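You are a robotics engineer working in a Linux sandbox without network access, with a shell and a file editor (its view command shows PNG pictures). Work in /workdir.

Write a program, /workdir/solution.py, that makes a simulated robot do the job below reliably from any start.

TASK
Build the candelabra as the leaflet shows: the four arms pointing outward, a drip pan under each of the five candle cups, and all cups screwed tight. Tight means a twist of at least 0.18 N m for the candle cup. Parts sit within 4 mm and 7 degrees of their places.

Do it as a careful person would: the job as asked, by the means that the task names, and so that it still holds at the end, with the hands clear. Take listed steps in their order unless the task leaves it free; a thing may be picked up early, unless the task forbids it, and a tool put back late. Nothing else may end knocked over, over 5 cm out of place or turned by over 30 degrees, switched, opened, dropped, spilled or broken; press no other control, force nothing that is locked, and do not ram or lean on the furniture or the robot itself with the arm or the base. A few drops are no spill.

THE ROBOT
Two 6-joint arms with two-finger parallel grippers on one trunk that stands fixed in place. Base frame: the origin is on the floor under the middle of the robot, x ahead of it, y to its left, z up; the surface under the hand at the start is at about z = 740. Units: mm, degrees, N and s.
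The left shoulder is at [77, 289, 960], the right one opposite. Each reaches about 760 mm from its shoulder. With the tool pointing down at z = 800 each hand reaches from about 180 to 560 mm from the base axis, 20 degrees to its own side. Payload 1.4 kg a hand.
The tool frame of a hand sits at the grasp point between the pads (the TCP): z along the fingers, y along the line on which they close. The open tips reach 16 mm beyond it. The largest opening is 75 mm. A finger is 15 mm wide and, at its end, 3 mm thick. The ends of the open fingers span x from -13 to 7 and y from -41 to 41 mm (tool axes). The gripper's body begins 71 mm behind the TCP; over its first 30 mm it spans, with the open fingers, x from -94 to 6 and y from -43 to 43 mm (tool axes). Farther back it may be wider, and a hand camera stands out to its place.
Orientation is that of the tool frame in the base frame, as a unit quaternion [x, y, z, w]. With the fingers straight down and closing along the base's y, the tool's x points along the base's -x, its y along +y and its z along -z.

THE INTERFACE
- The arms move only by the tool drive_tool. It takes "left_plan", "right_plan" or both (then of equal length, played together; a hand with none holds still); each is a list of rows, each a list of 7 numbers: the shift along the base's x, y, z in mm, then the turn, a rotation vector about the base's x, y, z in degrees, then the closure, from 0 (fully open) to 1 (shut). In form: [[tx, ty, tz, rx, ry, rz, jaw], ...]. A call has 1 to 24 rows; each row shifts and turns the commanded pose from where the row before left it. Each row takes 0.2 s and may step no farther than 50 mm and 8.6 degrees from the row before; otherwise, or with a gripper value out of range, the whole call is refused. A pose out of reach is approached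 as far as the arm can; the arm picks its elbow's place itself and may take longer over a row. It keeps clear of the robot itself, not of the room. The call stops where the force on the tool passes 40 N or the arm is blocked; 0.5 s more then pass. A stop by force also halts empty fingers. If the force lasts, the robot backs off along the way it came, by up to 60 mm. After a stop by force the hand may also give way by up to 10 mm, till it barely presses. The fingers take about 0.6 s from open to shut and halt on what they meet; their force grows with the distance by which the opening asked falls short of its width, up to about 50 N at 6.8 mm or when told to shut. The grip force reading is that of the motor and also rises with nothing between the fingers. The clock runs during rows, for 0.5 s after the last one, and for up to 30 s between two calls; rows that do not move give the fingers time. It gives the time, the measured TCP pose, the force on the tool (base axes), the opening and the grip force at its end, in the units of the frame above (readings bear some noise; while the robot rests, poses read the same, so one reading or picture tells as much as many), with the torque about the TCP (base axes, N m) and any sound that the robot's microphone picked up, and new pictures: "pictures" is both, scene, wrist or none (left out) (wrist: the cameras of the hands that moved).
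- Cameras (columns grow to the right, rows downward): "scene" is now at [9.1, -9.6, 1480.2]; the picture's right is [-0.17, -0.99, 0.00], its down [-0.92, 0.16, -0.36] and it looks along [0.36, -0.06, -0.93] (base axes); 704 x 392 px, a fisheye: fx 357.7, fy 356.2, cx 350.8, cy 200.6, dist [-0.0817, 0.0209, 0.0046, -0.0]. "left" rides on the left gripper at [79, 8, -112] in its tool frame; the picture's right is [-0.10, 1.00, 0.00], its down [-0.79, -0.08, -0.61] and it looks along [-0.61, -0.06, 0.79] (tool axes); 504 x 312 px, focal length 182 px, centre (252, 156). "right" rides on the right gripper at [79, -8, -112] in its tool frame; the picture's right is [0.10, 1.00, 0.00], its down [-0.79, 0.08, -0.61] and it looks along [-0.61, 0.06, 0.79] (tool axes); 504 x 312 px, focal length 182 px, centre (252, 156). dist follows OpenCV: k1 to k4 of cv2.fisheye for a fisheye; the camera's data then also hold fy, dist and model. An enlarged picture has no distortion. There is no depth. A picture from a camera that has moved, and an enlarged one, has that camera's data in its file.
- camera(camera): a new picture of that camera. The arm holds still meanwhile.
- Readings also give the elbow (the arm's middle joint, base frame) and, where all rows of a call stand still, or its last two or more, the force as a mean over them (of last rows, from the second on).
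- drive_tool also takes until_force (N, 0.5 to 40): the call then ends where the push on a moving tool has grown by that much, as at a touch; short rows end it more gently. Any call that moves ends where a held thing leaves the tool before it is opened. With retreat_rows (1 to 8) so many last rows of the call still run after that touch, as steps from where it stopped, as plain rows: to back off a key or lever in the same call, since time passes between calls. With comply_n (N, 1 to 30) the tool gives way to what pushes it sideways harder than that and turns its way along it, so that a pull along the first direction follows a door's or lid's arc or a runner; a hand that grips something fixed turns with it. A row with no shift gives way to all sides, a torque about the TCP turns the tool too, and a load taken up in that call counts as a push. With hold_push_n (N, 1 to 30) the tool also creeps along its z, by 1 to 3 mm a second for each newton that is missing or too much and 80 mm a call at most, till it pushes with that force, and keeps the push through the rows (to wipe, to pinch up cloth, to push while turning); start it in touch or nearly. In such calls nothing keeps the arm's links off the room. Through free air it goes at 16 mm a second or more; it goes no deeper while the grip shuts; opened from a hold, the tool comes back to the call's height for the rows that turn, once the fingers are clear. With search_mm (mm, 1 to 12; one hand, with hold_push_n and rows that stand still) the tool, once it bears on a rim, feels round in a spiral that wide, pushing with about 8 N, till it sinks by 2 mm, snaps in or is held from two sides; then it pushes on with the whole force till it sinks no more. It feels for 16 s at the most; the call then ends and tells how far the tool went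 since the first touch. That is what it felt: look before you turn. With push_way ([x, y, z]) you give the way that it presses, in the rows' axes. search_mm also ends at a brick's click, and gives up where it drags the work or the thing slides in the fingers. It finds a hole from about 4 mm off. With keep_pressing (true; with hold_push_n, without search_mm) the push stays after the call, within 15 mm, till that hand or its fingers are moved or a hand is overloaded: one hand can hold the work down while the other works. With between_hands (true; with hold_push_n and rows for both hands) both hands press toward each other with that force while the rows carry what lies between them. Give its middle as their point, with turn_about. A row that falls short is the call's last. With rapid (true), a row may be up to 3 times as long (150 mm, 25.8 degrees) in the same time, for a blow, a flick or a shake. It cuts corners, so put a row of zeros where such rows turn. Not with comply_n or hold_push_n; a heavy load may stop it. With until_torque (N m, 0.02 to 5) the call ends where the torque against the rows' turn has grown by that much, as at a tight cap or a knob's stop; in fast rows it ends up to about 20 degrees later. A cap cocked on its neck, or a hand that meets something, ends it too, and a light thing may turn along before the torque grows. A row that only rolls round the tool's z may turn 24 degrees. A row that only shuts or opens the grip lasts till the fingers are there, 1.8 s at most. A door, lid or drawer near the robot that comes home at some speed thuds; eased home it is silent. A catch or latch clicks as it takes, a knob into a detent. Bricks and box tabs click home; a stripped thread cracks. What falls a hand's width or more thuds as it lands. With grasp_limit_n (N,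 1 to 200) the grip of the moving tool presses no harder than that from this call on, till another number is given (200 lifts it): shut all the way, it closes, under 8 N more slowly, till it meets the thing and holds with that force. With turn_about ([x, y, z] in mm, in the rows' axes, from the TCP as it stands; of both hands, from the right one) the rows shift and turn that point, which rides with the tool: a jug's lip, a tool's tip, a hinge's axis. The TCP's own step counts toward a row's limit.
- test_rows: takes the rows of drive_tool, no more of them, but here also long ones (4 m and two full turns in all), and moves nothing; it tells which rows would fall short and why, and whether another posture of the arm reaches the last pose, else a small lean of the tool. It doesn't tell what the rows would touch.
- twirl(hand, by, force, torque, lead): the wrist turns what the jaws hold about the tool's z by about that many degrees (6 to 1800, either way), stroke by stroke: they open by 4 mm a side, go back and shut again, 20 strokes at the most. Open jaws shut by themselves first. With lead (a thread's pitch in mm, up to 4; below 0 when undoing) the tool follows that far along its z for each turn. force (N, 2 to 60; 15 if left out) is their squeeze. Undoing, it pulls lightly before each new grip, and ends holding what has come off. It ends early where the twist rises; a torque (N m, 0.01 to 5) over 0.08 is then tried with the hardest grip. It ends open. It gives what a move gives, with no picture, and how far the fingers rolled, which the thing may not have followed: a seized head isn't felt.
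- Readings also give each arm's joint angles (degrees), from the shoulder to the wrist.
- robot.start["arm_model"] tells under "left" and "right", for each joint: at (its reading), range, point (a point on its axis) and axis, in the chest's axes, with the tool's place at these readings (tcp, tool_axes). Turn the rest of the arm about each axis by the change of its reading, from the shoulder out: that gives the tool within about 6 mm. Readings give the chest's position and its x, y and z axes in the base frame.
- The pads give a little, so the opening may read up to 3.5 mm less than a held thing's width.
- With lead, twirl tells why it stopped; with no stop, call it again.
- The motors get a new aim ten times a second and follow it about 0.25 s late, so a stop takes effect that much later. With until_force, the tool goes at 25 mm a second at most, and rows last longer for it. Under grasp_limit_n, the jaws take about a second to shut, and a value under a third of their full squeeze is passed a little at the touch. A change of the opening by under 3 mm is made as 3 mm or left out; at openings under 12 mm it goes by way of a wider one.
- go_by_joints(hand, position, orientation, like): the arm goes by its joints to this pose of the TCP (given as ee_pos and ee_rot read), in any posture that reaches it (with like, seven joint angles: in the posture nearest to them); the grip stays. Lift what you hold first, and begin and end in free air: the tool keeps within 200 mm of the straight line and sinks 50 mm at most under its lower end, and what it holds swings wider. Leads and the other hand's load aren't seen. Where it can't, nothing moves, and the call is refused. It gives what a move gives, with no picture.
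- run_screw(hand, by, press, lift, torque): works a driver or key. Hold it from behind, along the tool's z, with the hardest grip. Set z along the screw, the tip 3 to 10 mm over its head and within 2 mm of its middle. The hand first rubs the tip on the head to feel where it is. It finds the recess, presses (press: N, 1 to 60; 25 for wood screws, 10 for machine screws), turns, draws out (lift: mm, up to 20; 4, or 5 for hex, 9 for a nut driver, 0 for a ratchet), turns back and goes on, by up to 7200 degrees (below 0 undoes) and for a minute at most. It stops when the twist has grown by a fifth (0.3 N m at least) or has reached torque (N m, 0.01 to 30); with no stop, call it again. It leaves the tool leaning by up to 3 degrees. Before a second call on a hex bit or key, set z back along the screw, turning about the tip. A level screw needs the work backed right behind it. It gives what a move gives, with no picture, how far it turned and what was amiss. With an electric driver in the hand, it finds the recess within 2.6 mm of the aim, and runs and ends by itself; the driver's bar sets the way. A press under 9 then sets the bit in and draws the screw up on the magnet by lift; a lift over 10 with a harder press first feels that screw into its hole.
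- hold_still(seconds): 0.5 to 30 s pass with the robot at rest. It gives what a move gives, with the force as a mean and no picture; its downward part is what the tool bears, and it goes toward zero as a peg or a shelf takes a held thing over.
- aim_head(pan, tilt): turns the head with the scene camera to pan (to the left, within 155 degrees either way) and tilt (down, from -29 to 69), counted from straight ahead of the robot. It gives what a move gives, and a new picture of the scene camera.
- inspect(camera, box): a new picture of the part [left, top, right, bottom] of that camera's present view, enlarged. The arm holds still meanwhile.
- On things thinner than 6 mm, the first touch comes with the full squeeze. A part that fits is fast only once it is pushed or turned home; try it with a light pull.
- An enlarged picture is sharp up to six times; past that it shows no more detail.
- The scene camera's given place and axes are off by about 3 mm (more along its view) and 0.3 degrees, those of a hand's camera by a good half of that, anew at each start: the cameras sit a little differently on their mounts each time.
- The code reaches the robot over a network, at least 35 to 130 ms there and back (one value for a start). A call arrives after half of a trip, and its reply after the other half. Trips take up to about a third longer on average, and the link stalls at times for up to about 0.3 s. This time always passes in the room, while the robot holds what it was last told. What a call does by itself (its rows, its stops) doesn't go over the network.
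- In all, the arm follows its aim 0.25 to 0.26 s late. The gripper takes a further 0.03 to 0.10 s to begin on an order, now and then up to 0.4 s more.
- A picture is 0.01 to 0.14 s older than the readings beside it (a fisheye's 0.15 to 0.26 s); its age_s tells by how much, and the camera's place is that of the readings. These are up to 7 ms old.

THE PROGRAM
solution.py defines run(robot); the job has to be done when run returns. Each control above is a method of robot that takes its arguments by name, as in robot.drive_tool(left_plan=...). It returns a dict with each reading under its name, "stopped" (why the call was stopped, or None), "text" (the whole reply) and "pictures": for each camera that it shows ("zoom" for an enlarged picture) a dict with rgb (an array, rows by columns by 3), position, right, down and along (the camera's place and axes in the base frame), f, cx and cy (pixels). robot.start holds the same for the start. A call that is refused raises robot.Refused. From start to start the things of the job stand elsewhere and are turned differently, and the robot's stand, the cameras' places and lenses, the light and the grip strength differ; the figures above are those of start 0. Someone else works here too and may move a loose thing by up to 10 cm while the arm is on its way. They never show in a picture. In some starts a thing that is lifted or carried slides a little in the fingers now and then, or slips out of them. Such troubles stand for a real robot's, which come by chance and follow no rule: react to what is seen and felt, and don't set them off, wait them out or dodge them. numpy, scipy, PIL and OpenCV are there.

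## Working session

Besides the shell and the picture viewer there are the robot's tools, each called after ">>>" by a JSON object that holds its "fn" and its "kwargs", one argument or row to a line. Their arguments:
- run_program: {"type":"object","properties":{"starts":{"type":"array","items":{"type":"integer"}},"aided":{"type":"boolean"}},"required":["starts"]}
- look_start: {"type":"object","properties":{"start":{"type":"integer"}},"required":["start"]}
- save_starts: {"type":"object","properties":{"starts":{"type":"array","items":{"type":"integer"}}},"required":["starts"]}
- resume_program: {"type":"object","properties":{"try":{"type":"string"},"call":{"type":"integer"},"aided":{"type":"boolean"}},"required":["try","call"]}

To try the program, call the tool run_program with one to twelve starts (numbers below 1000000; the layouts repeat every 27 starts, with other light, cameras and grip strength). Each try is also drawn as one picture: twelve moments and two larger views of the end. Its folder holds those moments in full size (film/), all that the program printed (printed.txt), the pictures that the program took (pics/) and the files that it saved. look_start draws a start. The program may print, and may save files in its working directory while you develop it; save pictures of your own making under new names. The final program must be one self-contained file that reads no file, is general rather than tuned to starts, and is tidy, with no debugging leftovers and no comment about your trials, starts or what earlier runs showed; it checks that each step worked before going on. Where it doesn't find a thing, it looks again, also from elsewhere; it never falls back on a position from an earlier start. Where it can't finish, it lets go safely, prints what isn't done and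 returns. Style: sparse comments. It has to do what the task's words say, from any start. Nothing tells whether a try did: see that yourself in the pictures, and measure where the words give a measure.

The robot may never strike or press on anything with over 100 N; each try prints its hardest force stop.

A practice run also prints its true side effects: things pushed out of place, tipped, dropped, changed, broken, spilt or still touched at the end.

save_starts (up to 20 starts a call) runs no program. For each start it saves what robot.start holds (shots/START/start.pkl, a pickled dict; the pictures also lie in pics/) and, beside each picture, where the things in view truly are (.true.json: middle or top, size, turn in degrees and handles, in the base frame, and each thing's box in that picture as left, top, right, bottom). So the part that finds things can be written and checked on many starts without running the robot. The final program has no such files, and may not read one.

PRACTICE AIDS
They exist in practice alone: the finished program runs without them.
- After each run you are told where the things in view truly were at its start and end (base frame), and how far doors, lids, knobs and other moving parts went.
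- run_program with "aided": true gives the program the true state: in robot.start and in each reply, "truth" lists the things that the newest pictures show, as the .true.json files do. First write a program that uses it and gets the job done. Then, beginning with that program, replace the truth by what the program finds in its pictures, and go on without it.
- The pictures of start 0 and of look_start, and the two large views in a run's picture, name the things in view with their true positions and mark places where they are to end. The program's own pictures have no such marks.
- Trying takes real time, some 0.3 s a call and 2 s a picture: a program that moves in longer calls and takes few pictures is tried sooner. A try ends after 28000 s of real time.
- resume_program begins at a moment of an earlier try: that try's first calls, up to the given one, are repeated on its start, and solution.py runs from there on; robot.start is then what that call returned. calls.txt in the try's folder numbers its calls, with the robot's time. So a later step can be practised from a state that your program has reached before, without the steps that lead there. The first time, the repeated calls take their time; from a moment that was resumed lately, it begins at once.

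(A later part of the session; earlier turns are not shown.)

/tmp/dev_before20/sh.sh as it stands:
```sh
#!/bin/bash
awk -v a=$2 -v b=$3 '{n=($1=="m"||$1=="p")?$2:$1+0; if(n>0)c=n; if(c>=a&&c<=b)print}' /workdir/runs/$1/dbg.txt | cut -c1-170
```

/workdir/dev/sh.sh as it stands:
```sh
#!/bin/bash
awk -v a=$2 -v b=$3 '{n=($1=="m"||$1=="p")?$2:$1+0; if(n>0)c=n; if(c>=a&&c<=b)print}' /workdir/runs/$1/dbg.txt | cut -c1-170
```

```bash
cd /workdir/dev; for r in ../runs/016_* ../runs/019_* ../runs/020_*; do grep -H -A1 -E "left the tool|HEARD" $r/dbg.txt | grep -E "left the tool|HEARD| p " | cut -c9-150; grep -H "slipped" $r/dbg.txt | cut -c9-120; done; ./sh.sh 020_start11 236 275 | grep -v "^     m" | cut -c1-150
```

```text
016_start1/dbg.txt:   HEARD 570 thud, thud
016_start1/dbg.txt-     p 570 l 2 [337.3 -48.9 969.3] st [   0.7    1.4 -106.9] F [0.  0.2 0.3] T -0.04 w 31.5
016_start1/dbg.txt:   HEARD 708 thud, thud
016_start1/dbg.txt-     p 708 l 2 [ 421.    82.7 1033.4] st [   0.2    3.2 -240.2] F [ 0.7 -0.8 -0.6] T -0.02 w 31.5
016_start1/dbg.txt:   STOP 789 drive_tool stopped in row 7 (right hand): the held thing left the tool; the commanded pose is now the measured 
016_start1/dbg.txt-     p 789 r 7 [ 457.5 -143.5  820.6] st [0. 0. 0.] F [ 1.4  0.5 -0.7] T -0.01 w 0.0
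016_start1/dbg.txt:   STOP 867 drive_tool stopped in row 7 (right hand): the held thing left the tool; the commanded pose is now the measured 
016_start1/dbg.txt-     p 867 r 7 [ 457.7 -145.8  821.8] st [0. 0. 0.] F [1.9 0.6 0.8] T -0.02 w 0.0
016_start1/dbg.txt:271 t260 TROUBLE the arm slipped ['fill_one', 'insert', 'insert', 'check_hold']
016_start1/dbg.txt:789 t816 TROUBLE the pan slipped ['fill_one', 'choose', 'make_room', '<genexpr>', 'shift', 'p
016_start1/dbg.txt:867 t1011 TROUBLE the pan slipped ['fill_one', 'choose', 'make_room', '<genexpr>', 'shift', '
016_start4/dbg.txt:   STOP 459 drive_tool stopped in row 7 (right hand): the held thing left the tool; the commanded pose is now the measured 
016_start4/dbg.txt-     p 459 r 7 [ 354.1 -298.9  825.5] st [0. 0. 0.] F [ 0.  -0.8 -1.3] T -0.02 w 0.0
016_start4/dbg.txt:459 t453 TROUBLE the neck slipped ['fill_one', 'pick', 'check_hold']
016_start9/dbg.txt:   STOP 758 drive_tool stopped in row 5 (left hand): the held thing left the tool; the commanded pose is now the measured o
016_start9/dbg.txt-     p 758 l 7 [442.6 162.2 793.8] st [0. 0. 0.] F [ 1.2  0.6 -1.1] T 0.01 w 0.0
016_start9/dbg.txt:   STOP 1241 drive_tool stopped in row 5 (left hand): the held thing left the tool; the commanded pose is now the measured 
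016_start9/dbg.txt-     p 1241 l 7 [440.4 162.8 801.5] st [0. 0. 0.] F [ 2.2 -1.1 -1.5] T 0.02 w 0.0
016_start9/dbg.txt:   STOP 1408 drive_tool stopped in row 6 (left hand): the held thing left the tool; the commanded pose is now the measured 
016_start9/dbg.txt-     p 1408 l 7 [442.1 163.  806.3] st [0. 0. 0.] F [ 3.2 -1.  -1.6] T -0.04 w 0.0
016_start9/dbg.txt:758 t1165 TROUBLE the pan slipped ['fill_one', 'choose', 'make_room', '<genexpr>', 'shift', '
016_start9/dbg.txt:1241 t2296 TROUBLE the pan slipped ['fill_one', 'choose', 'make_room', '<genexpr>', 'shift', 
016_start9/dbg.txt:1408 t2698 TROUBLE the pan slipped ['fill_one', 'choose', 'make_room', '<genexpr>', 'shift', 
019_start1/dbg.txt:   STOP 36 drive_tool stopped in row 7 (right hand): the held thing left the tool; the commanded pose is now the measured o
019_start1/dbg.txt-     p 36 r 7 [289.3  25.5 815.5] st [0. 0. 0.] F [ 1.4  1.8 -1.1] T -0.01 w 0.0 el 102
019_start1/dbg.txt:   STOP 110 drive_tool stopped in row 5 (left hand): the held thing left the tool; the commanded pose is now the measured o
019_start1/dbg.txt:   HEARD 110 thud
019_start1/dbg.txt-     p 110 l 12 [512.1 149.5 919.7] st [0. 0. 0.] F [ 0.2 -0.9 -1.7] T 0.0 w 0.0 el 103 off [140.35 128.77 120.8 ]
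019_start1/dbg.txt:36 t34 TROUBLE the pan slipped ['bring_foot', 'clear_away', 'pick', 'check_hold']
019_start10/dbg.txt:   STOP 262 drive_tool stopped in row 12 (left hand): the held thing left the tool; the commanded pose is now the measured
019_start10/dbg.txt:   HEARD 262 thud, thud
019_start10/dbg.txt-     p 262 l 59 [ 390.1  114.6 1017.1] st [0. 0. 0.] F [-2.2  0.9 -1.5] T 0.01 w 0.0 el 70 off [-21.98 141.07 156.03]
019_start10/dbg.txt:   STOP 773 drive_tool stopped in row 5 (right hand): the held thing left the tool; the commanded pose is now the measured
019_start10/dbg.txt-     p 773 r 7 [ 381.5 -162.6  797.9] st [0. 0. 0.] F [-0.7  1.2 -1.1] T -0.01 w 0.0 el 122
019_start10/dbg.txt:   STOP 1073 drive_tool stopped in row 7 (left hand): the held thing left the tool; the commanded pose is now the measured
019_start10/dbg.txt-     p 1073 l 7 [340.7 339.3 835.8] st [0. 0. 0.] F [ 0.8  0.3 -0.6] T 0.0 w 0.0 el 124
019_start10/dbg.txt:   STOP 1289 drive_tool stopped in row 1 (left hand): the held thing left the tool; the commanded pose is now the measured
019_start10/dbg.txt-     p 1289 l 3 [401.1 362.1 836. ] st [0. 0. 0.] F [-1.5 -0.6  0.5] T 0.0 w 0.0 el 108
019_start10/dbg.txt:773 t915 TROUBLE the pan slipped ['fill_one', 'pick', 'check_hold']
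019_start10/dbg.txt:1073 t1334 TROUBLE the cup slipped ['fill_one', 'pick', 'check_hold']
019_start10/dbg.txt:1288 t1565 TROUBLE the cup slipped ['fill_one', 'pick', 'check_hold']
019_start11/dbg.txt:   STOP 126 drive_tool stopped in row 9 (left hand): the held thing left the tool; the commanded pose is now the measured 
019_start11/dbg.txt:   HEARD 126 thud
019_start11/dbg.txt-     p 126 l 19 [403.2 123.6 911.2] st [0. 0. 0.] F [-2.3  1.2  0.2] T 0.01 w 0.0 el 118 off [ 28.11 187.11  72.67]
019_start11/dbg.txt:   STOP 604 drive_tool stopped in row 5 (right hand): the held thing left the tool; the commanded pose is now the measured
019_start11/dbg.txt-     p 604 r 20 [ 328.5 -322.5  916.8] st [0. 0. 0.] F [ 0.5  0.2 -1.8] T 0.0 w 0.0 el 120 off [ -48.07 -254.87  -29.72]
019_start7/dbg.txt:   HEARD 196 thud
019_start7/dbg.txt-     p 196 l 14 [464.7 326.7 820.2] st [-0.5  9.8  1.7] F [ 4.9 -4.  -2.1] T -0.01 w 28.2 el 140
019_start9/dbg.txt:   STOP 160 drive_tool stopped in row 7 (left hand): the held thing left the tool; the commanded pose is now the measured o
019_start9/dbg.txt-     p 160 l 33 [642.3 451.9 845.5] st [0. 0. 0.] F [-2.7 -0.9 -1.1] T -0.04 w 0.0 el 49 off [279.32 426.82 -12.85]
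019_start9/dbg.txt:   STOP 297 drive_tool stopped in row 6 (left hand): the held thing left the tool; the commanded pose is now the measured o
019_start9/dbg.txt-     p 297 l 9 [509.3 503.4 801.7] st [0. 0. 0.] F [ 1.4  0.5 -0.8] T 0.01 w 0.0 el 44
019_start9/dbg.txt:297 t330 TROUBLE the arm slipped ['fill_one', 'pick', 'check_hold']
020_start10/dbg.txt:   STOP 229 drive_tool stopped in row 5 (left hand): the held thing left the tool; the commanded pose is now the measured 
020_start10/dbg.txt-     p 229 l 55 [387.4 116.6 897. ] st [0. 0. 0.] F [-1.2  0.6 -1.9] T 0.0 w 0.0 el 97 off [-20.15 139.24  36.16]
020_start10/dbg.txt:   HEARD 230 thud
020_start10/dbg.txt-     p 230 l 18 [ 240.6  370.4 1149.8] st [-0.5 -0.4  0.1] F [ 0.5  0.7 -1.7] T -0.01 w 75.0 el 95
020_start11/dbg.txt:   STOP 37 drive_tool stopped in row 7 (right hand): the held thing left the tool; the commanded pose is now the measured 
020_start11/dbg.txt-     p 37 r 7 [491.2 -44.3 816.2] st [0. 0. 0.] F [-1.  -0.5  0.8] T 0.01 w 0.0 el 70
020_start11/dbg.txt:37 t43 TROUBLE the arm slipped ['bring_foot', 'clear_away', 'pick', 'check_hold']
020_start7/dbg.txt:684 t832 TROUBLE the pan slipped ['advance', 'mount', 'insert', 'insert', 'check_hold']
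020_start7/dbg.txt:762 t939 TROUBLE the cup slipped ['advance', 'mount', 'insert', 'insert', 'check_hold']
020_start9/dbg.txt:   STOP 299 drive_tool stopped in row 7 (left hand): the held thing left the tool; the commanded pose is now the measured o
020_start9/dbg.txt-     p 299 l 7 [295.5 217.1 813.3] st [0. 0. 0.] F [-0.2  0.3 -0.1] T -0.01 w 0.0 el 123
020_start9/dbg.txt:299 t332 TROUBLE the arm slipped ['advance', 'mount', 'pick', 'check_hold']
     p 236 r 4 [ 351.9 -101.7  914.7] st [ 0.  -0.2  1.6] F [1.  0.5 0. ] T 0.02 w 23.2 el 118
238 t278   measure [0.38 0.38 2.79] [0.26 0.28 0.38] sd [0.38 0.41 0.33] F [1.  0.5 0. ] w 23.2
238 t278 TAKE arm [483. 181. 766.] left lean 20 head -94 cost 6.4 open 23
     travel left [485. 205. 826.]
     post right [ -45. -256.  245.]
     p 239 r 20 [ 332.5 -323.8  986.6] st [-1.2  0.9  0.3] F [1.5 0.3 0.8] T -0.05 w 75.0 el 117
     p 241 l 26 [484.9 206.8 825.3] st [ 0.2 -1.3 -1.8] F [-2.9  1.2 -0.2] T 0.0 w 23.2 el 82
     p 243 l 5 [484.5 196.1 781.4] st [ 0.1 -1.5 -1.6] F [-3.1  0.9  0.2] T -0.02 w 23.2 el 86
     p 245 l 4 [484.5 191.9 764.6] st [-0.2 -1.2 -2.5] F [0.2 0.2 0.7] T 0.02 w 23.2 el 86
     p 246 l 2 [483.9 191.5 763.7] st [ 0.4 -0.9 -1.6] F [-0.2  0.7  1.7] T -0.02 w 6.5 el 86
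246 t297   width 6.5 7.2 [-0.2  0.7  1.7]
     p 247 l 7 [484.  203.5 822.7] st [ 1.3 -0.   1.5] F [-0.3  0.  -0.7] T 0.03 w 6.5 el 82
248 t299 INSERT arm [392. -79. 839.]
     travel left [ 418. -104.  917.]
248 t299   inserted [318.28 -44.     1.1 ] [-0.3  0.  -0.7]
248 t299 TROUBLE a pose was out of reach ['advance', 'mount', 'insert', 'insert', 'travel', 'travel', 'route']
     p 249 l 2 [484.1 204.4 842.5] st [ 1.1 -0.9  1.6] F [-2.   0.2 -1.9] T 0.01 w 6.5 el 80
249 t300 PUT arm
     travel left [419. 243. 819.]
     p 250 l 15 [417.4 241.4 821.2] st [2.  0.3 0.1] F [-1.   0.7 -1.4] T -0.01 w 6.5 el 118
     p 252 l 7 [419.2 243.1 771. ] st [ 1.4  0.  -0.7] F [ 1.5 -1.1  0.2] T 0.02 w 6.5 el 122
     p 253 l 1 [419.5 244.  769. ] st [ 1.1 -0.9 -0.4] F [-0.2  0.  -0.6] T -0.01 w 6.5 el 122
     p 254 l 1 [419.  242.8 767.9] st [ 1.4 -0.2 -1. ] F [-0.6  0.  -0.2] T 0.01 w 6.5 el 122
     p 255 l 1 [419.3 242.9 766. ] st [ 1.2 -0.1 -0.8] F [0.7 0.2 0.4] T -0.01 w 6.5 el 122
     p 256 l 1 [419.  243.3 764.9] st [ 1.4 -0.4 -1.4] F [0.5 0.3 1.4] T 0.01 w 6.5 el 122
     p 257 l 1 [419.1 243.2 764.4] st [ 1.4 -0.4 -2.6] F [-0.6  0.  10.8] T -0.04 w 6.5 el 122
     p 258 l 1 [419.1 243.9 764.6] st [ 1.4 -0.7 -1.9] F [ 1.  -0.4  6.6] T 0.03 w 6.5 el 122
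     p 259 l 2 [419.2 243.6 765. ] st [ 1.3 -0.4 -2.3] F [ 0.2 -1.  -0.6] T 0.05 w 23.2 el 122
     p 260 l 4 [420.5 243.3 812.3] st [ 0.  -0.1  0.4] F [ 0.5 -0.4 -0.5] T -0.04 w 23.2 el 119
     post right [-137. -303.  410.]
     p 262 r 13 [ 239.9 -368.4 1149.7] st [-1.4 -0.5  0.7] F [ 0.2  0.6 -1. ] T 0.0 w 75.0 el 95
     post left [-137.  437.  410.]
     p 263 l 17 [ 239.8  369.6 1152.5] st [ 0.2  0.2 -1.8] F [ 0.4 -0.8 -1.9] T 0.03 w 74.7 el 94
272 t323 stock [('cup', 489, -258, 756, 1.0), ('rack', 455, 64, 749, 1.0), ('cup', 533, -342, 756, 1.0), ('cup', 350, -324, 756, 1.0), ('cup', 579, -2
272 t323 TAKE arm [595.  -9. 766.] left lean 40 head -42 cost 6.8 open 23
     travel left [579.   7. 825.]
     post right [ -45. -256.  245.]
     p 273 r 13 [ 331.6 -324.5  985.2] st [-1.   0.6  0.5] F [ 0.7 -0.8  1.6] T -0.03 w 75.0 el 117
     p 275 l 25 [578.5   7.9 823.6] st [ 0.2 -1.1 -1. ] F [-3.2  2.3  0.1] T -0.03 w 22.9 el 64
```

```bash
cd /workdir/dev; ./sh.sh 020_start9 290 400 | grep -E "TAKE|PUT|INSERT|rematch|TROUBLE"; grep stock ../runs/020_start9/dbg.txt | tail -1; echo; ./sh.sh 020_start11 30 110 | grep -E "TAKE|PUT|INSERT|rematch|TROUBLE";  grep stock ../runs/020_start11/dbg.txt | head -2; echo; ./sh.sh 020_start7 665 800 | grep -E "TAKE|PUT|INSERT|rematch|TROUBLE|width"; grep stock ../runs/020_start7/dbg.txt | tail -2; cat mock2.py
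```

```text
291 t311 TAKE arm [326. 231. 747.] left lean 20 head -102 cost 23.9 open 32
294 t320   rematch arm [0. 0.]
299 t332 TROUBLE the arm slipped ['advance', 'mount', 'pick', 'check_hold']
310 t342 TAKE arm [325. 208. 746.] left lean 10 head -109 cost 29.2 open 32
313 t354   rematch arm [0. 0.]
319 t363 INSERT arm [359.  10. 841.]
353 t392 TAKE neck [588. 362. 758.] left lean 20 head 0 cost 4.5 open 38
363 t413 INSERT neck [368.  22. 872.]
393 t435 TAKE pan [ 355. -239.  746.] right lean 15 head 10 cost 0.1 open 64
310 t342 stock [('rack', 405, 305, 749, 1.0), ('cup', 391, 166, 756, 1.0), ('cup', 324, -133, 757, 1.0), ('cup', 436, -89, 756, 1.0), ('cup', 530, -74, 756, 1.0), ('cup', 604, -57, 757, 1.0), ('neck', 588, 362, 758, 1.0), ('foot', 367, 22, 832, 1.0), ('pan', 464, -255, 746, 1.0), ('pan', 566, -156, 746, 1.0), ('pan', 455, 176, 746, 1.0), ('pan', 593, 64, 746, 1.0), ('pan', 355, -239, 746, 1.0), ('arm', 325, 208, 746, 0.03)]

37 t43 TROUBLE the arm slipped ['bring_foot', 'clear_away', 'pick', 'check_hold']
49 t54 TAKE arm [ 368. -169.  766.] right lean 20 head 54 cost 5.5 open 23
58 t71 PUT arm
70 t83 TAKE foot [ 508. -159.  830.] right lean 40 head 11 cost 1.4 open 22
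82 t99 TAKE stem [651. -79. 762.] right lean 45 head 20 cost 6.0 open 46
91 t113 INSERT stem [377. -67. 774.]
13 t7 stock [('bead', 390, 202, 749, 1.0), ('cup', 482, -258, 756, 1.0), ('rack', 449, 63, 749, 1.0), ('hub', 732, 182, 753, 1.0), ('cup', 525, -341, 756, 1.0), ('cup', 342, -323, 756, 1.0), ('cup', 571, -273, 756, 1.0), ('stem', 645, -80, 762, 1.0), ('cup', 677, -421, 756, 1.0), ('arm', 490, -42, 766, 1.0), ('arm', 588, -10, 766, 1.0), ('arm', 477, 179, 766, 1.0), ('neck', 544, 291, 758, 1.0), ('arm', 363, -169, 766, 1.0), ('pan', 488, -415, 746, 1.0), ('pan', 437, -343, 746, 1.0), ('pan', 589, -484, 746, 1.0), ('foot', 502, -160, 830, 1.0), ('pan', 600, -335, 746, 1.0), ('pan', 413, -466, 746, 1.0)]
49 t54 stock [('bead', 394, 203, 749, 1.0), ('cup', 488, -258, 756, 1.0), ('rack', 453, 64, 749, 1.0), ('hub', 737, 184, 753, 1.0), ('cup', 531, -341, 756, 1.0), ('cup', 348, -323, 756, 1.0), ('cup', 577, -272, 756, 1.0), ('stem', 651, -79, 762, 1.0), ('cup', 684, -421, 756, 1.0), ('arm', 593, -8, 766, 1.0), ('arm', 481, 181, 766, 1.0), ('neck', 548, 293, 758, 1.0), ('arm', 368, -169, 766, 1.0), ('pan', 495, -414, 746, 1.0), ('pan', 443, -342, 746, 1.0), ('pan', 596, -484, 746, 1.0), ('foot', 508, -159, 830, 1.0), ('pan', 606, -334, 746, 1.0), ('pan', 420, -466, 746, 1.0), ('arm', 514, -33, 766, 1.0)]

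665 t804 TAKE pan [ 669. -189.  746.] right lean 35 head 10 cost 4.3 open 64
672 t818   width 46.1 48 [-2.3 -0.5  0.6]
674 t820 INSERT pan [493.  36. 879.]
684 t832 TROUBLE the pan slipped ['advance', 'mount', 'insert', 'insert', 'check_hold']
685 t833 PUT pan
708 t862 TAKE pan [ 452. -181.  746.] right lean 30 head 20 cost 2.9 open 64
715 t879   width 46.1 48 [-1.7 -0.7  2.2]
717 t881 INSERT pan [492.  36. 881.]
750 t914 TAKE cup [ 441. -404.  756.] right lean 10 head -10 cost 3.5 open 45
758 t933   width 25.9 29 [-0.4  0.5  0.7]
760 t935 INSERT cup [387. -75. 885.]
762 t939 TROUBLE the cup slipped ['advance', 'mount', 'insert', 'insert', 'check_hold']
763 t941 PUT cup
787 t964 TAKE cup [ 423. -468.  757.] right lean 15 head -19 cost 3.7 open 45
794 t985   width 26.2 29 [-0.5 -0.2  0.7]
796 t987 INSERT cup [383.  33. 887.]
708 t862 stock [('rack', 499, 109, 749, 1.0), ('cup', 577, -224, 756, 1.0), ('cup', 423, -468, 756, 1.0), ('cup', 441, -404, 756, 1.0), ('cup', 589, -396, 757, 1.0), ('foot', 439, -20, 832, 1.0), ('pan', 452, -181, 746, 1.0)]
787 t964 stock [('rack', 499, 109, 749, 1.0), ('cup', 577, -224, 756, 1.0), ('cup', 423, -468, 757, 1.0), ('cup', 409, -240, 757, 1.0), ('cup', 589, -396, 757, 1.0), ('foot', 438, -20, 833, 1.0)]
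from mock import *
def fallen(n,kind,seed,down=(0,1,0),verbose=False):
    rng=np.random.default_rng(seed); f,start=furn(n); r=Robot(start); j=M(r); r.job=j; j.furn=f; j.layout=D[n]; j.log=[]
    j.begin(); j.foot.local=pose(np.eye(3),j.site)
    j.things=[t for t in j.things if t.kind in('rack','foot') or t not in j.in_the_way(j.site) or t.kind==kind or not setattr(t,'local',moved(t.local,[0,2000,0]))]
    def mount(k,parent,place):
        t=j.loose(k)[0]; t.put(parent,place,spread(.3,.3)); t.built=True; return t
    stages=[('stem',34),('bead',79),('hub',97),('arm',0),('neck',130.4),('pan',166.4),('cup',171.1)]
    outer=kind in('pan','cup') and seed%3
    for k,h in stages:
        if k=='arm':
            places=[(hub,spin@pose(np.eye(3),[SOCKET,0,2]),24) for spin in SPINS[::9]]
            if kind=='arm':
                left=rng.integers(4); [mount(k,*p[:2]) for i,p in enumerate(places) if i!=left]; place=places[left]; break
            arms=[mount(k,*p[:2]) for p in places]; continue
        if k==kind and not outer: place=(j.foot,raised(np.eye(4),h),ROD-h); break
        t=mount(k,j.foot,pose(rz(45),h*UP)); hub=t if k=='hub' else locals().get('hub')
    else:
        for k,h in (('pan',40),('cup',44.7)):
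            places=[(a,pose(np.eye(3),[STUD,0,h]),52-h) for a in arms]; left=rng.integers(4) if k==kind else -1
            [mount(k,*p[:2]) for i,p in enumerate(places) if i!=left]
            if k==kind: place=places[left]; break
    for t in j.loose(kind)[1:]: j.things.remove(t)
    t=j.loose(kind)[0]; home=t.centre.copy() if abs(t.centre[1])<900 else np.array([400,300,740.])
    rest=resting(kind,np.array(down)*(rng.choice([1,-1]) if down[1] else 1))
    for _ in range(999):
        p=j.site+rng.uniform(0,1)*(home-j.site)+rng.normal(0,45,3); t.local=pose(rz(rng.uniform(0,360)),[*p[:2],TABLE])@rest
        if cKDTree(j.obstacles(t)).query(t.cloud)[0].min()>3 and j.inside(t.centre)>25 and np.linalg.norm(t.cloud[:,:2]-j.site[:2],axis=1).min()>60 and not any((np.abs(apply(inv(k.pose),t.cloud)[:,:2])<[51,81]).all(1).any() for k in j.loose('rack')): break
    at=t.centre.round(); hd=bearing(t.pose[:3,2 if t.shape.round else 0]); t0=time.time(); j.screw=lambda s:None; j.troubles=2; j.t=t; j.place=place
    if verbose: return j
    try: j.fill(kind,[place]); ok='ok'
    except (Failed,KeyError) as e: ok='FAILED'
    print(n,kind,seed,ok,'site',j.site[:2].round(),'at',at[:2],'d %.0f hd %.0f'%(np.linalg.norm(at[:2]-j.site[:2]),hd),'%ds'%(time.time()-t0),' '.join(j.log),flush=True)
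if __name__=='__main__':
    kind=sys.argv[1]; a,b=map(int,sys.argv[2:4])
    for s in range(a,b): fallen(s%20,kind,s,(0,0,1) if len(sys.argv)>4 else (0,1,0))
```

```bash
cd /workdir/dev; ./sh.sh 020_start7 672 690 | cut -c1-150;  ./sh.sh 020_start7 757 766 | cut -c1-150
```

```text
     p 672 r 2 [ 662.9 -189.7  761.4] st [-2.8 -1.4 -2.6] F [-2.3 -0.5  0.6] T 0.01 w 46.1 el 52
672 t818   width 46.1 48 [-2.3 -0.5  0.6]
     p 673 r 7 [ 639.4 -193.4  818.9] st [-0.4 -1.5  1.9] F [ 3.9 -0.1 -0.6] T 0.03 w 46.1 el 62
     m 674 right pan q0.83 n135 [-0.55  0.53  0.38] [0.39 0.35 0.99] 
674 t820 INSERT pan [493.  36. 879.]
     travel right [488.  31. 942.]
     p 676 r 26 [490.1  29.3 941.6] st [-2.2  0.   1.3] F [-2.1 -1.3 -2.2] T -0.02 w 46.1 el 66 off [ 1.98 -1.9  41.83]
     m 677 right pan q0.85 n139 [-0.29 -0.31  0.19] [0.01 0.05 0.55] 
     m 678 left foot+ q0.73 n296 [-0.37  0.22 -0.06] [-0.19 -0.03  0.27] 
     m 679 right foot+ q0.80 n174 [ 1.46 -0.26  1.01] [ 0.24 -0.07  0.25] 
     m 680 right arm q0.00 n0 [0. 0. 0.] [0. 0. 0.] BAD
     p 681 r 3 [486.2  31.3 918.8] st [-0.5  0.5  1.2] F [3.1 1.5 0.4] T -0.03 w 46.1 el 72 off [-1.53 -0.39 19.13]
     p 682 r 1 [488.5  32.8 921. ] st [-1.1 -0.5 -1.1] F [-3.4 -2.7 -1.5] T 0.0 w 46.1 el 70 off [ 0.76  1.1  21.29]
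     p 683 r 1 [488.   32.1 918.5] st [-1.4 -0.9 -0.9] F [-0.1  0.9 -0.2] T -0.03 w 46.1 el 70 off [ 0.33  0.34 18.8 ]
     m 684 right pan q0.00 n0 [0. 0. 0.] [0. 0. 0.] BAD
     m 684 right pan q0.00 n0 [0. 0. 0.] [0. 0. 0.] BAD
684 t832   inserted [ 0.42 18.8   0.16] [-0.1  0.9 -0.2]
684 t832 TROUBLE the pan slipped ['advance', 'mount', 'insert', 'insert', 'check_hold']
     p 685 r 2 [488.   31.9 935.9] st [-1.3 -0.7  1.7] F [-2.8 -2.  -1.6] T 0.01 w 46.1 el 67
685 t833 PUT pan
     travel right [ 444. -182.  816.]
     p 687 r 42 [ 443.6 -181.3  819.3] st [-0.6 -1.9 -0.9] F [ 0.7  0.5 -0.5] T 0.0 w 46.1 el 126
     m 688 right pan q0.84 n138 [-0.22 -0.08  0.09] [-0.01  0.04  0.73] 
     p 689 r 7 [ 443.6 -183.   765.9] st [-0.4 -1.1  0.1] F [ 0.8  0.6 -1.6] T 0.05 w 46.1 el 130
     p 690 r 1 [ 443.5 -183.2  764.1] st [-0.3 -0.9  0.2] F [ 0.7  0.7 -0.4] T -0.01 w 46.1 el 130
     p 757 r 1 [ 438.7 -403.7  774.9] st [-1.8 -1.4 -1.3] F [0.3 0.2 0.5] T 0.03 w 44.8 el 101
     p 758 r 2 [ 438.3 -403.7  774.5] st [-1.4 -1.4 -0.9] F [-0.4  0.5  0.7] T -0.04 w 25.9 el 101
758 t933   width 25.9 29 [-0.4  0.5  0.7]
     p 759 r 7 [ 432.4 -402.   835.7] st [-2.  -2.1 -0.1] F [-0.6  0.7 -0.7] T 0.01 w 25.9 el 98
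     m 760 right cup q0.84 n93 [ 0.83 -0.48  1.31] [ 0.43  0.16 -0.03] 
760 t935 INSERT cup [387. -75. 885.]
     travel right [385. -77. 956.]
     p 761 r 16 [384.  -79.3 956.4] st [-1.5 -0.5 -0.8] F [-0.7 -0.4 -1.7] T 0.03 w 25.9 el 77 off [-0.74 -2.05 37.26]
     m 762 right cup q0.46 n54 [1.7  1.33 0.56] [ 2.88 -3.63  0.03] BAD
     m 762 right cup q0.35 n38 [ 2.28  1.71 -0.47] [0.31 1.65 0.68] BAD
762 t939   inserted [ 2.25 37.25  0.32] [-0.7 -0.4 -1.7]
762 t939 TROUBLE the cup slipped ['advance', 'mount', 'insert', 'insert', 'check_hold']
     p 763 r 2 [384.1 -78.5 976.5] st [-1.6 -1.3 -0.8] F [ 0.2 -0.8 -1. ] T -0.01 w 25.9 el 71
763 t941 PUT cup
     travel right [ 407. -241.  829.]
     p 764 r 12 [ 407.6 -240.3  829.7] st [-2.6 -1.6 -1.7] F [-0.2 -0.2  0.5] T 0.0 w 25.9 el 109
     m 765 right cup q0.84 n102 [2.04 0.27 0.99] [ 0.95 -8.12  1.  ] 
     p 766 r 7 [ 406.1 -240.8  780.5] st [-1.7 -1.3 -2.9] F [-1.3 -0.1 -1.1] T 0.02 w 25.9 el 104
```

```bash
cd /workdir/dev; grep stock ../runs/020_start9/dbg.txt | head -1; ./sh.sh 020_start9 0 300 | grep -E "TAKE|PUT|INSERT|rematch|TROUBLE"; for r in ../runs/019_* ../runs/020_*; do awk -v r=$r '/width/{w=1} /TAKE|PUT|measure/{if(!/width/)w=0} w&&$1=="m"&&$4!~/\+/{print r,$0}' $r/dbg.txt | sed 's/[][]/ /g' | awk '{a=sqrt($8^2+$9^2+$10^2); b=sqrt($11^2+$12^2+$13^2); if((a>2.2||b>3.5))print}' ; done | cut -c9-140 | head -60
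```

```text
13 t10 stock [('bead', 583, 182, 749, 1.0), ('rack', 404, 309, 749, 1.0), ('cup', 391, 170, 757, 1.0), ('cup', 328, -130, 757, 1.0), ('hub', 677, 450, 753, 1.0), ('cup', 440, -85, 757, 1.0), ('cup', 534, -68, 757, 1.0), ('cup', 608, -51, 757, 1.0), ('arm', 326, 234, 747, 0.02), ('stem', 317, 191, 763, 1.0), ('neck', 587, 368, 758, 1.0), ('arm', 439, 345, 777, 1.0), ('foot', 491, 31, 830, 1.0), ('arm', 496, 521, 766, 1.0), ('arm', 505, 432, 766, 1.0), ('pan', 470, -250, 746, 1.0), ('pan', 570, -151, 746, 1.0), ('pan', 456, 181, 746, 1.0), ('pan', 595, 70, 746, 1.0), ('pan', 326, 61, 746, 1.0)]
29 t25 TAKE pan [327.  60. 746.] right lean 15 head 50 cost 4.2 open 64
37 t38 PUT pan
51 t53 TAKE foot [488.  28. 830.] right lean 40 head 32 cost 1.7 open 22
62 t69 TAKE stem [315. 189. 763.] right lean 45 head 70 cost 6.1 open 46
72 t90 INSERT stem [366.  26. 774.]
100 t112 TAKE bead [581. 178. 749.] left lean 35 head -10 cost 1.7 open 51
110 t128 INSERT bead [369.  23. 819.]
137 t150 TAKE hub [678. 443. 753.] left lean 40 head -1 cost 7.6 open 62
147 t166 INSERT hub [370.  22. 837.]
175 t190 TAKE arm [507. 426. 766.] left lean 30 head -43 cost 3.9 open 23
184 t208 INSERT arm [359.  32. 839.]
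211 t228 TAKE arm [441. 341. 776.] left lean 15 head -37 cost 7.0 open 23
219 t241 INSERT arm [382.  14. 839.]
249 t265 TAKE arm [499. 515. 766.] left lean 15 head -229 cost 9.8 open 23
261 t286 INSERT arm [380.  33. 839.]
291 t311 TAKE arm [326. 231. 747.] left lean 20 head -102 cost 23.9 open 32
294 t320   rematch arm [0. 0.]
299 t332 TROUBLE the arm slipped ['advance', 'mount', 'pick', 'check_hold']
019_start0      m 112 scene bead q0.97 n30   2.34 -2.79 -0.51   -0.02 -0.01  0.26  
019_start0      m 112 scene stem q0.25 n8  -23.37 -17.2   -0.04   -0.03 -0.06 -0.71  BAD
019_start0      m 125 left foot q0.94 n54   1.18 -0.31  2.52   -0.6   0.08  0.77  
019_start0      m 356 left arm q0.69 n46   0.65  0.1  -0.9    2.57 2.25 1.39  
019_start0      m 360 right arm q0.79 n34   1.42  0.87 -1.48   -0.1  -0.51 -0.17  
019_start0      m 631 right arm q0.70 n65  0.2  0.34 2.49   -2.01  2.12 -0.26  BAD
019_start10      m 110 left stem q0.73 n65   0.26 -0.36 -2.37   -1.75 -0.41  0.44  
019_start10      m 143 left bead q0.90 n78   0.25 -0.32 -0.25   -2.47 -2.88  0.2   
019_start10      m 178 left hub q0.67 n48   1.98 -0.52 -0.54    0.25  3.36 -1.87  
019_start10      m 333 right arm q0.80 n57  -1.67 -1.7  -0.41   -1.13  0.2  -0.64  
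019_start10      m 710 right arm q0.73 n111   0.2  -1.03  1.9    2.62 2.76 0.3   BAD
019_start10      m 1098 left pan q0.40 n67  0.64 0.17 3.2    -0.06  0.05 -0.82  BAD
019_start10      m 1101 left pan q0.87 n73   1.27 -0.93  2.52    2.2   1.36 -0.29  
019_start10      m 1288 left cup q0.18 n25  -4.15 -2.25  0.89    2.75 -2.12 -0.35  BAD
019_start10      m 1288 left cup q0.17 n24  -4.7  -2.62  1.47    1.93 -1.08 -0.46  BAD
019_start11      m 94 left foot q0.88 n98   2.66 -0.91 -0.12   -0.1   0.    0.31  
019_start11      m 182 left hub q0.71 n51   2.58 -0.61 -1.54    0.61  2.9  -0.12  
019_start11      m 490 left hub q0.82 n37  -2.   -0.83 -0.96   -0.44  0.57  0.11  
019_start11      m 522 left neck q0.82 n88   0.1  -0.09 -0.13   -1.89 -3.19 -0.2   
019_start11      m 752 right arm q0.70 n66  -0.52  0.32  2.15   -1.84  1.44 -0.38  
019_start11      m 756 left pan q0.76 n39   1.54  1.27 -1.11   -0.31 -0.23  0.51  
019_start11      m 863 right pan q0.77 n131  0.12 1.01 2.65   -1.7   1.35 -0.64  
019_start11      m 1072 right cup q0.78 n71   2.57 -0.69 -0.98    0.14  0.15 -0.61  
019_start11      m 1165 scene cup q0.57 n9  -4.56 -3.23  0.07   -0.47  0.17  0.4   
019_start15      m 44 scene cup q0.04 n2  -4.14 -0.32  0.02    0.01 -0.    0.1   BAD
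019_start15      m 44 scene arm q0.73 n41  -1.59 -0.85  2.22   -0.07 -0.17 -0.08  
019_start15      m 128 right foot q0.83 n95  -0.75 -2.56 -1.74   -0.23  0.28  0.36  
019_start15      m 129 left foot q0.94 n51  -1.24 -1.7   1.89   -0.51  0.41 -0.27  
019_start15      m 291 left arm q0.62 n50   0.75  1.73 -1.85   -0.87 -2.24  0.22  
019_start15      m 381 left hub q0.85 n55  -0.29 -0.3   2.3     0.34 -1.4   0.31  
019_start15      m 382 right arm q0.71 n59  -0.83 -1.58 -1.49    0.65 -1.27 -0.14  
019_start15      m 648 right arm q0.66 n52   1.02 -1.    2.38   -0.22  3.62  0.4   BAD
019_start15      m 652 left arm q0.82 n89   0.38 -0.16  1.43   -0.9   3.69  0.22  BAD
019_start15      m 807 right pan q0.76 n126   1.77 -0.28  3.7    -0.75  3.48  0.43  
019_start15      m 976 right pan q0.72 n128  -0.21 -1.29  3.18    2.79  1.19 -0.44  
019_start15      m 980 right pan q0.74 n73  -1.4  -0.72  2.29   0.81 0.19 0.06  
019_start15      m 1056 right cup q0.82 n77   0.64 -0.94 -3.86   -0.13 -0.27  0.12  
019_start15      m 1061 right pan q0.75 n104  -1.29  1.71  0.66    0.33 -0.    1.35  
019_start19      m 125 right foot q0.90 n79   1.19 -1.46  1.96    0.67  0.09 -0.52  
019_start19      m 137 left foot q0.82 n94  -2.22  0.33  0.71   -0.22  0.22 -0.42  
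019_start19      m 177 left foot q0.91 n38  -1.52  0.79  2.45   -0.09  0.08  1.1   
019_start19      m 357 left hub q0.76 n42  1.58 1.51 0.85   -0.45  0.22  0.13  
019_start19      m 456 right neck q0.79 n18  -0.21 -0.33 -2.4     0.26 -0.12  0.08  
019_start19      m 943 right pan q0.81 n144  1.46 1.67 2.74   -0.74 -2.08  0.68  
019_start19      m 1026 right pan q0.79 n118  -2.1   1.82  1.7     1.17 -1.12 -0.5   
019_start2      m 87 scene cup q0.84 n47   2.32  1.14 -0.01   -0.07 -0.11 -0.16  
019_start2      m 194 right foot q0.87 n99  -1.07  1.19 -2.11   -0.02  0.03 -0.09  
019_start2      m 1024 left cup q0.68 n58  -0.89 -4.68 -0.84    5.46 -1.54  0.39  
019_start2      m 1028 left cup q0.67 n59   1.87 -1.32 -0.32   -0.31  0.42  0.07  
019_start2      m 1035 right cup q0.42 n8  -2.2   1.42  1.1    -0.68 -0.24  0.05  BAD
019_start3      m 138 right foot q0.86 n100   1.08 -1.76 -1.66   -0.16 -0.01 -1.11  
019_start3      m 139 left foot q0.95 n50  -1.91 -1.65 -0.18   -0.45  0.24  0.11  
019_start3      m 389 left foot q0.76 n18  -1.22  1.88  5.46    0.07 -0.   -0.47  
019_start3      m 700 left arm q0.72 n108  -0.38  0.09  1.94    3.39 -1.52  0.44  BAD
019_start5      m 124 left foot q0.87 n74  1.25 3.66 0.78   -0.41 -0.05  0.35  
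019_start8      m 78 left pan q0.82 n141  -0.02 -0.78  2.15   -0.77  0.61  0.15  
019_start8      m 138 left foot q0.87 n100  -0.57  2.5  -0.82   -0.15  0.05 -0.23  
019_start8      m 139 right foot q0.94 n49  -0.96  2.09  0.42    0.49  0.35 -0.15  
019_start8      m 247 right arm q0.75 n67  0.76 0.14 2.34    0.46  0.13 -0.28  
019_start8      m 420 left neck q0.82 n86   0.45 -0.2  -2.21    0.31  0.29 -0.38  
```

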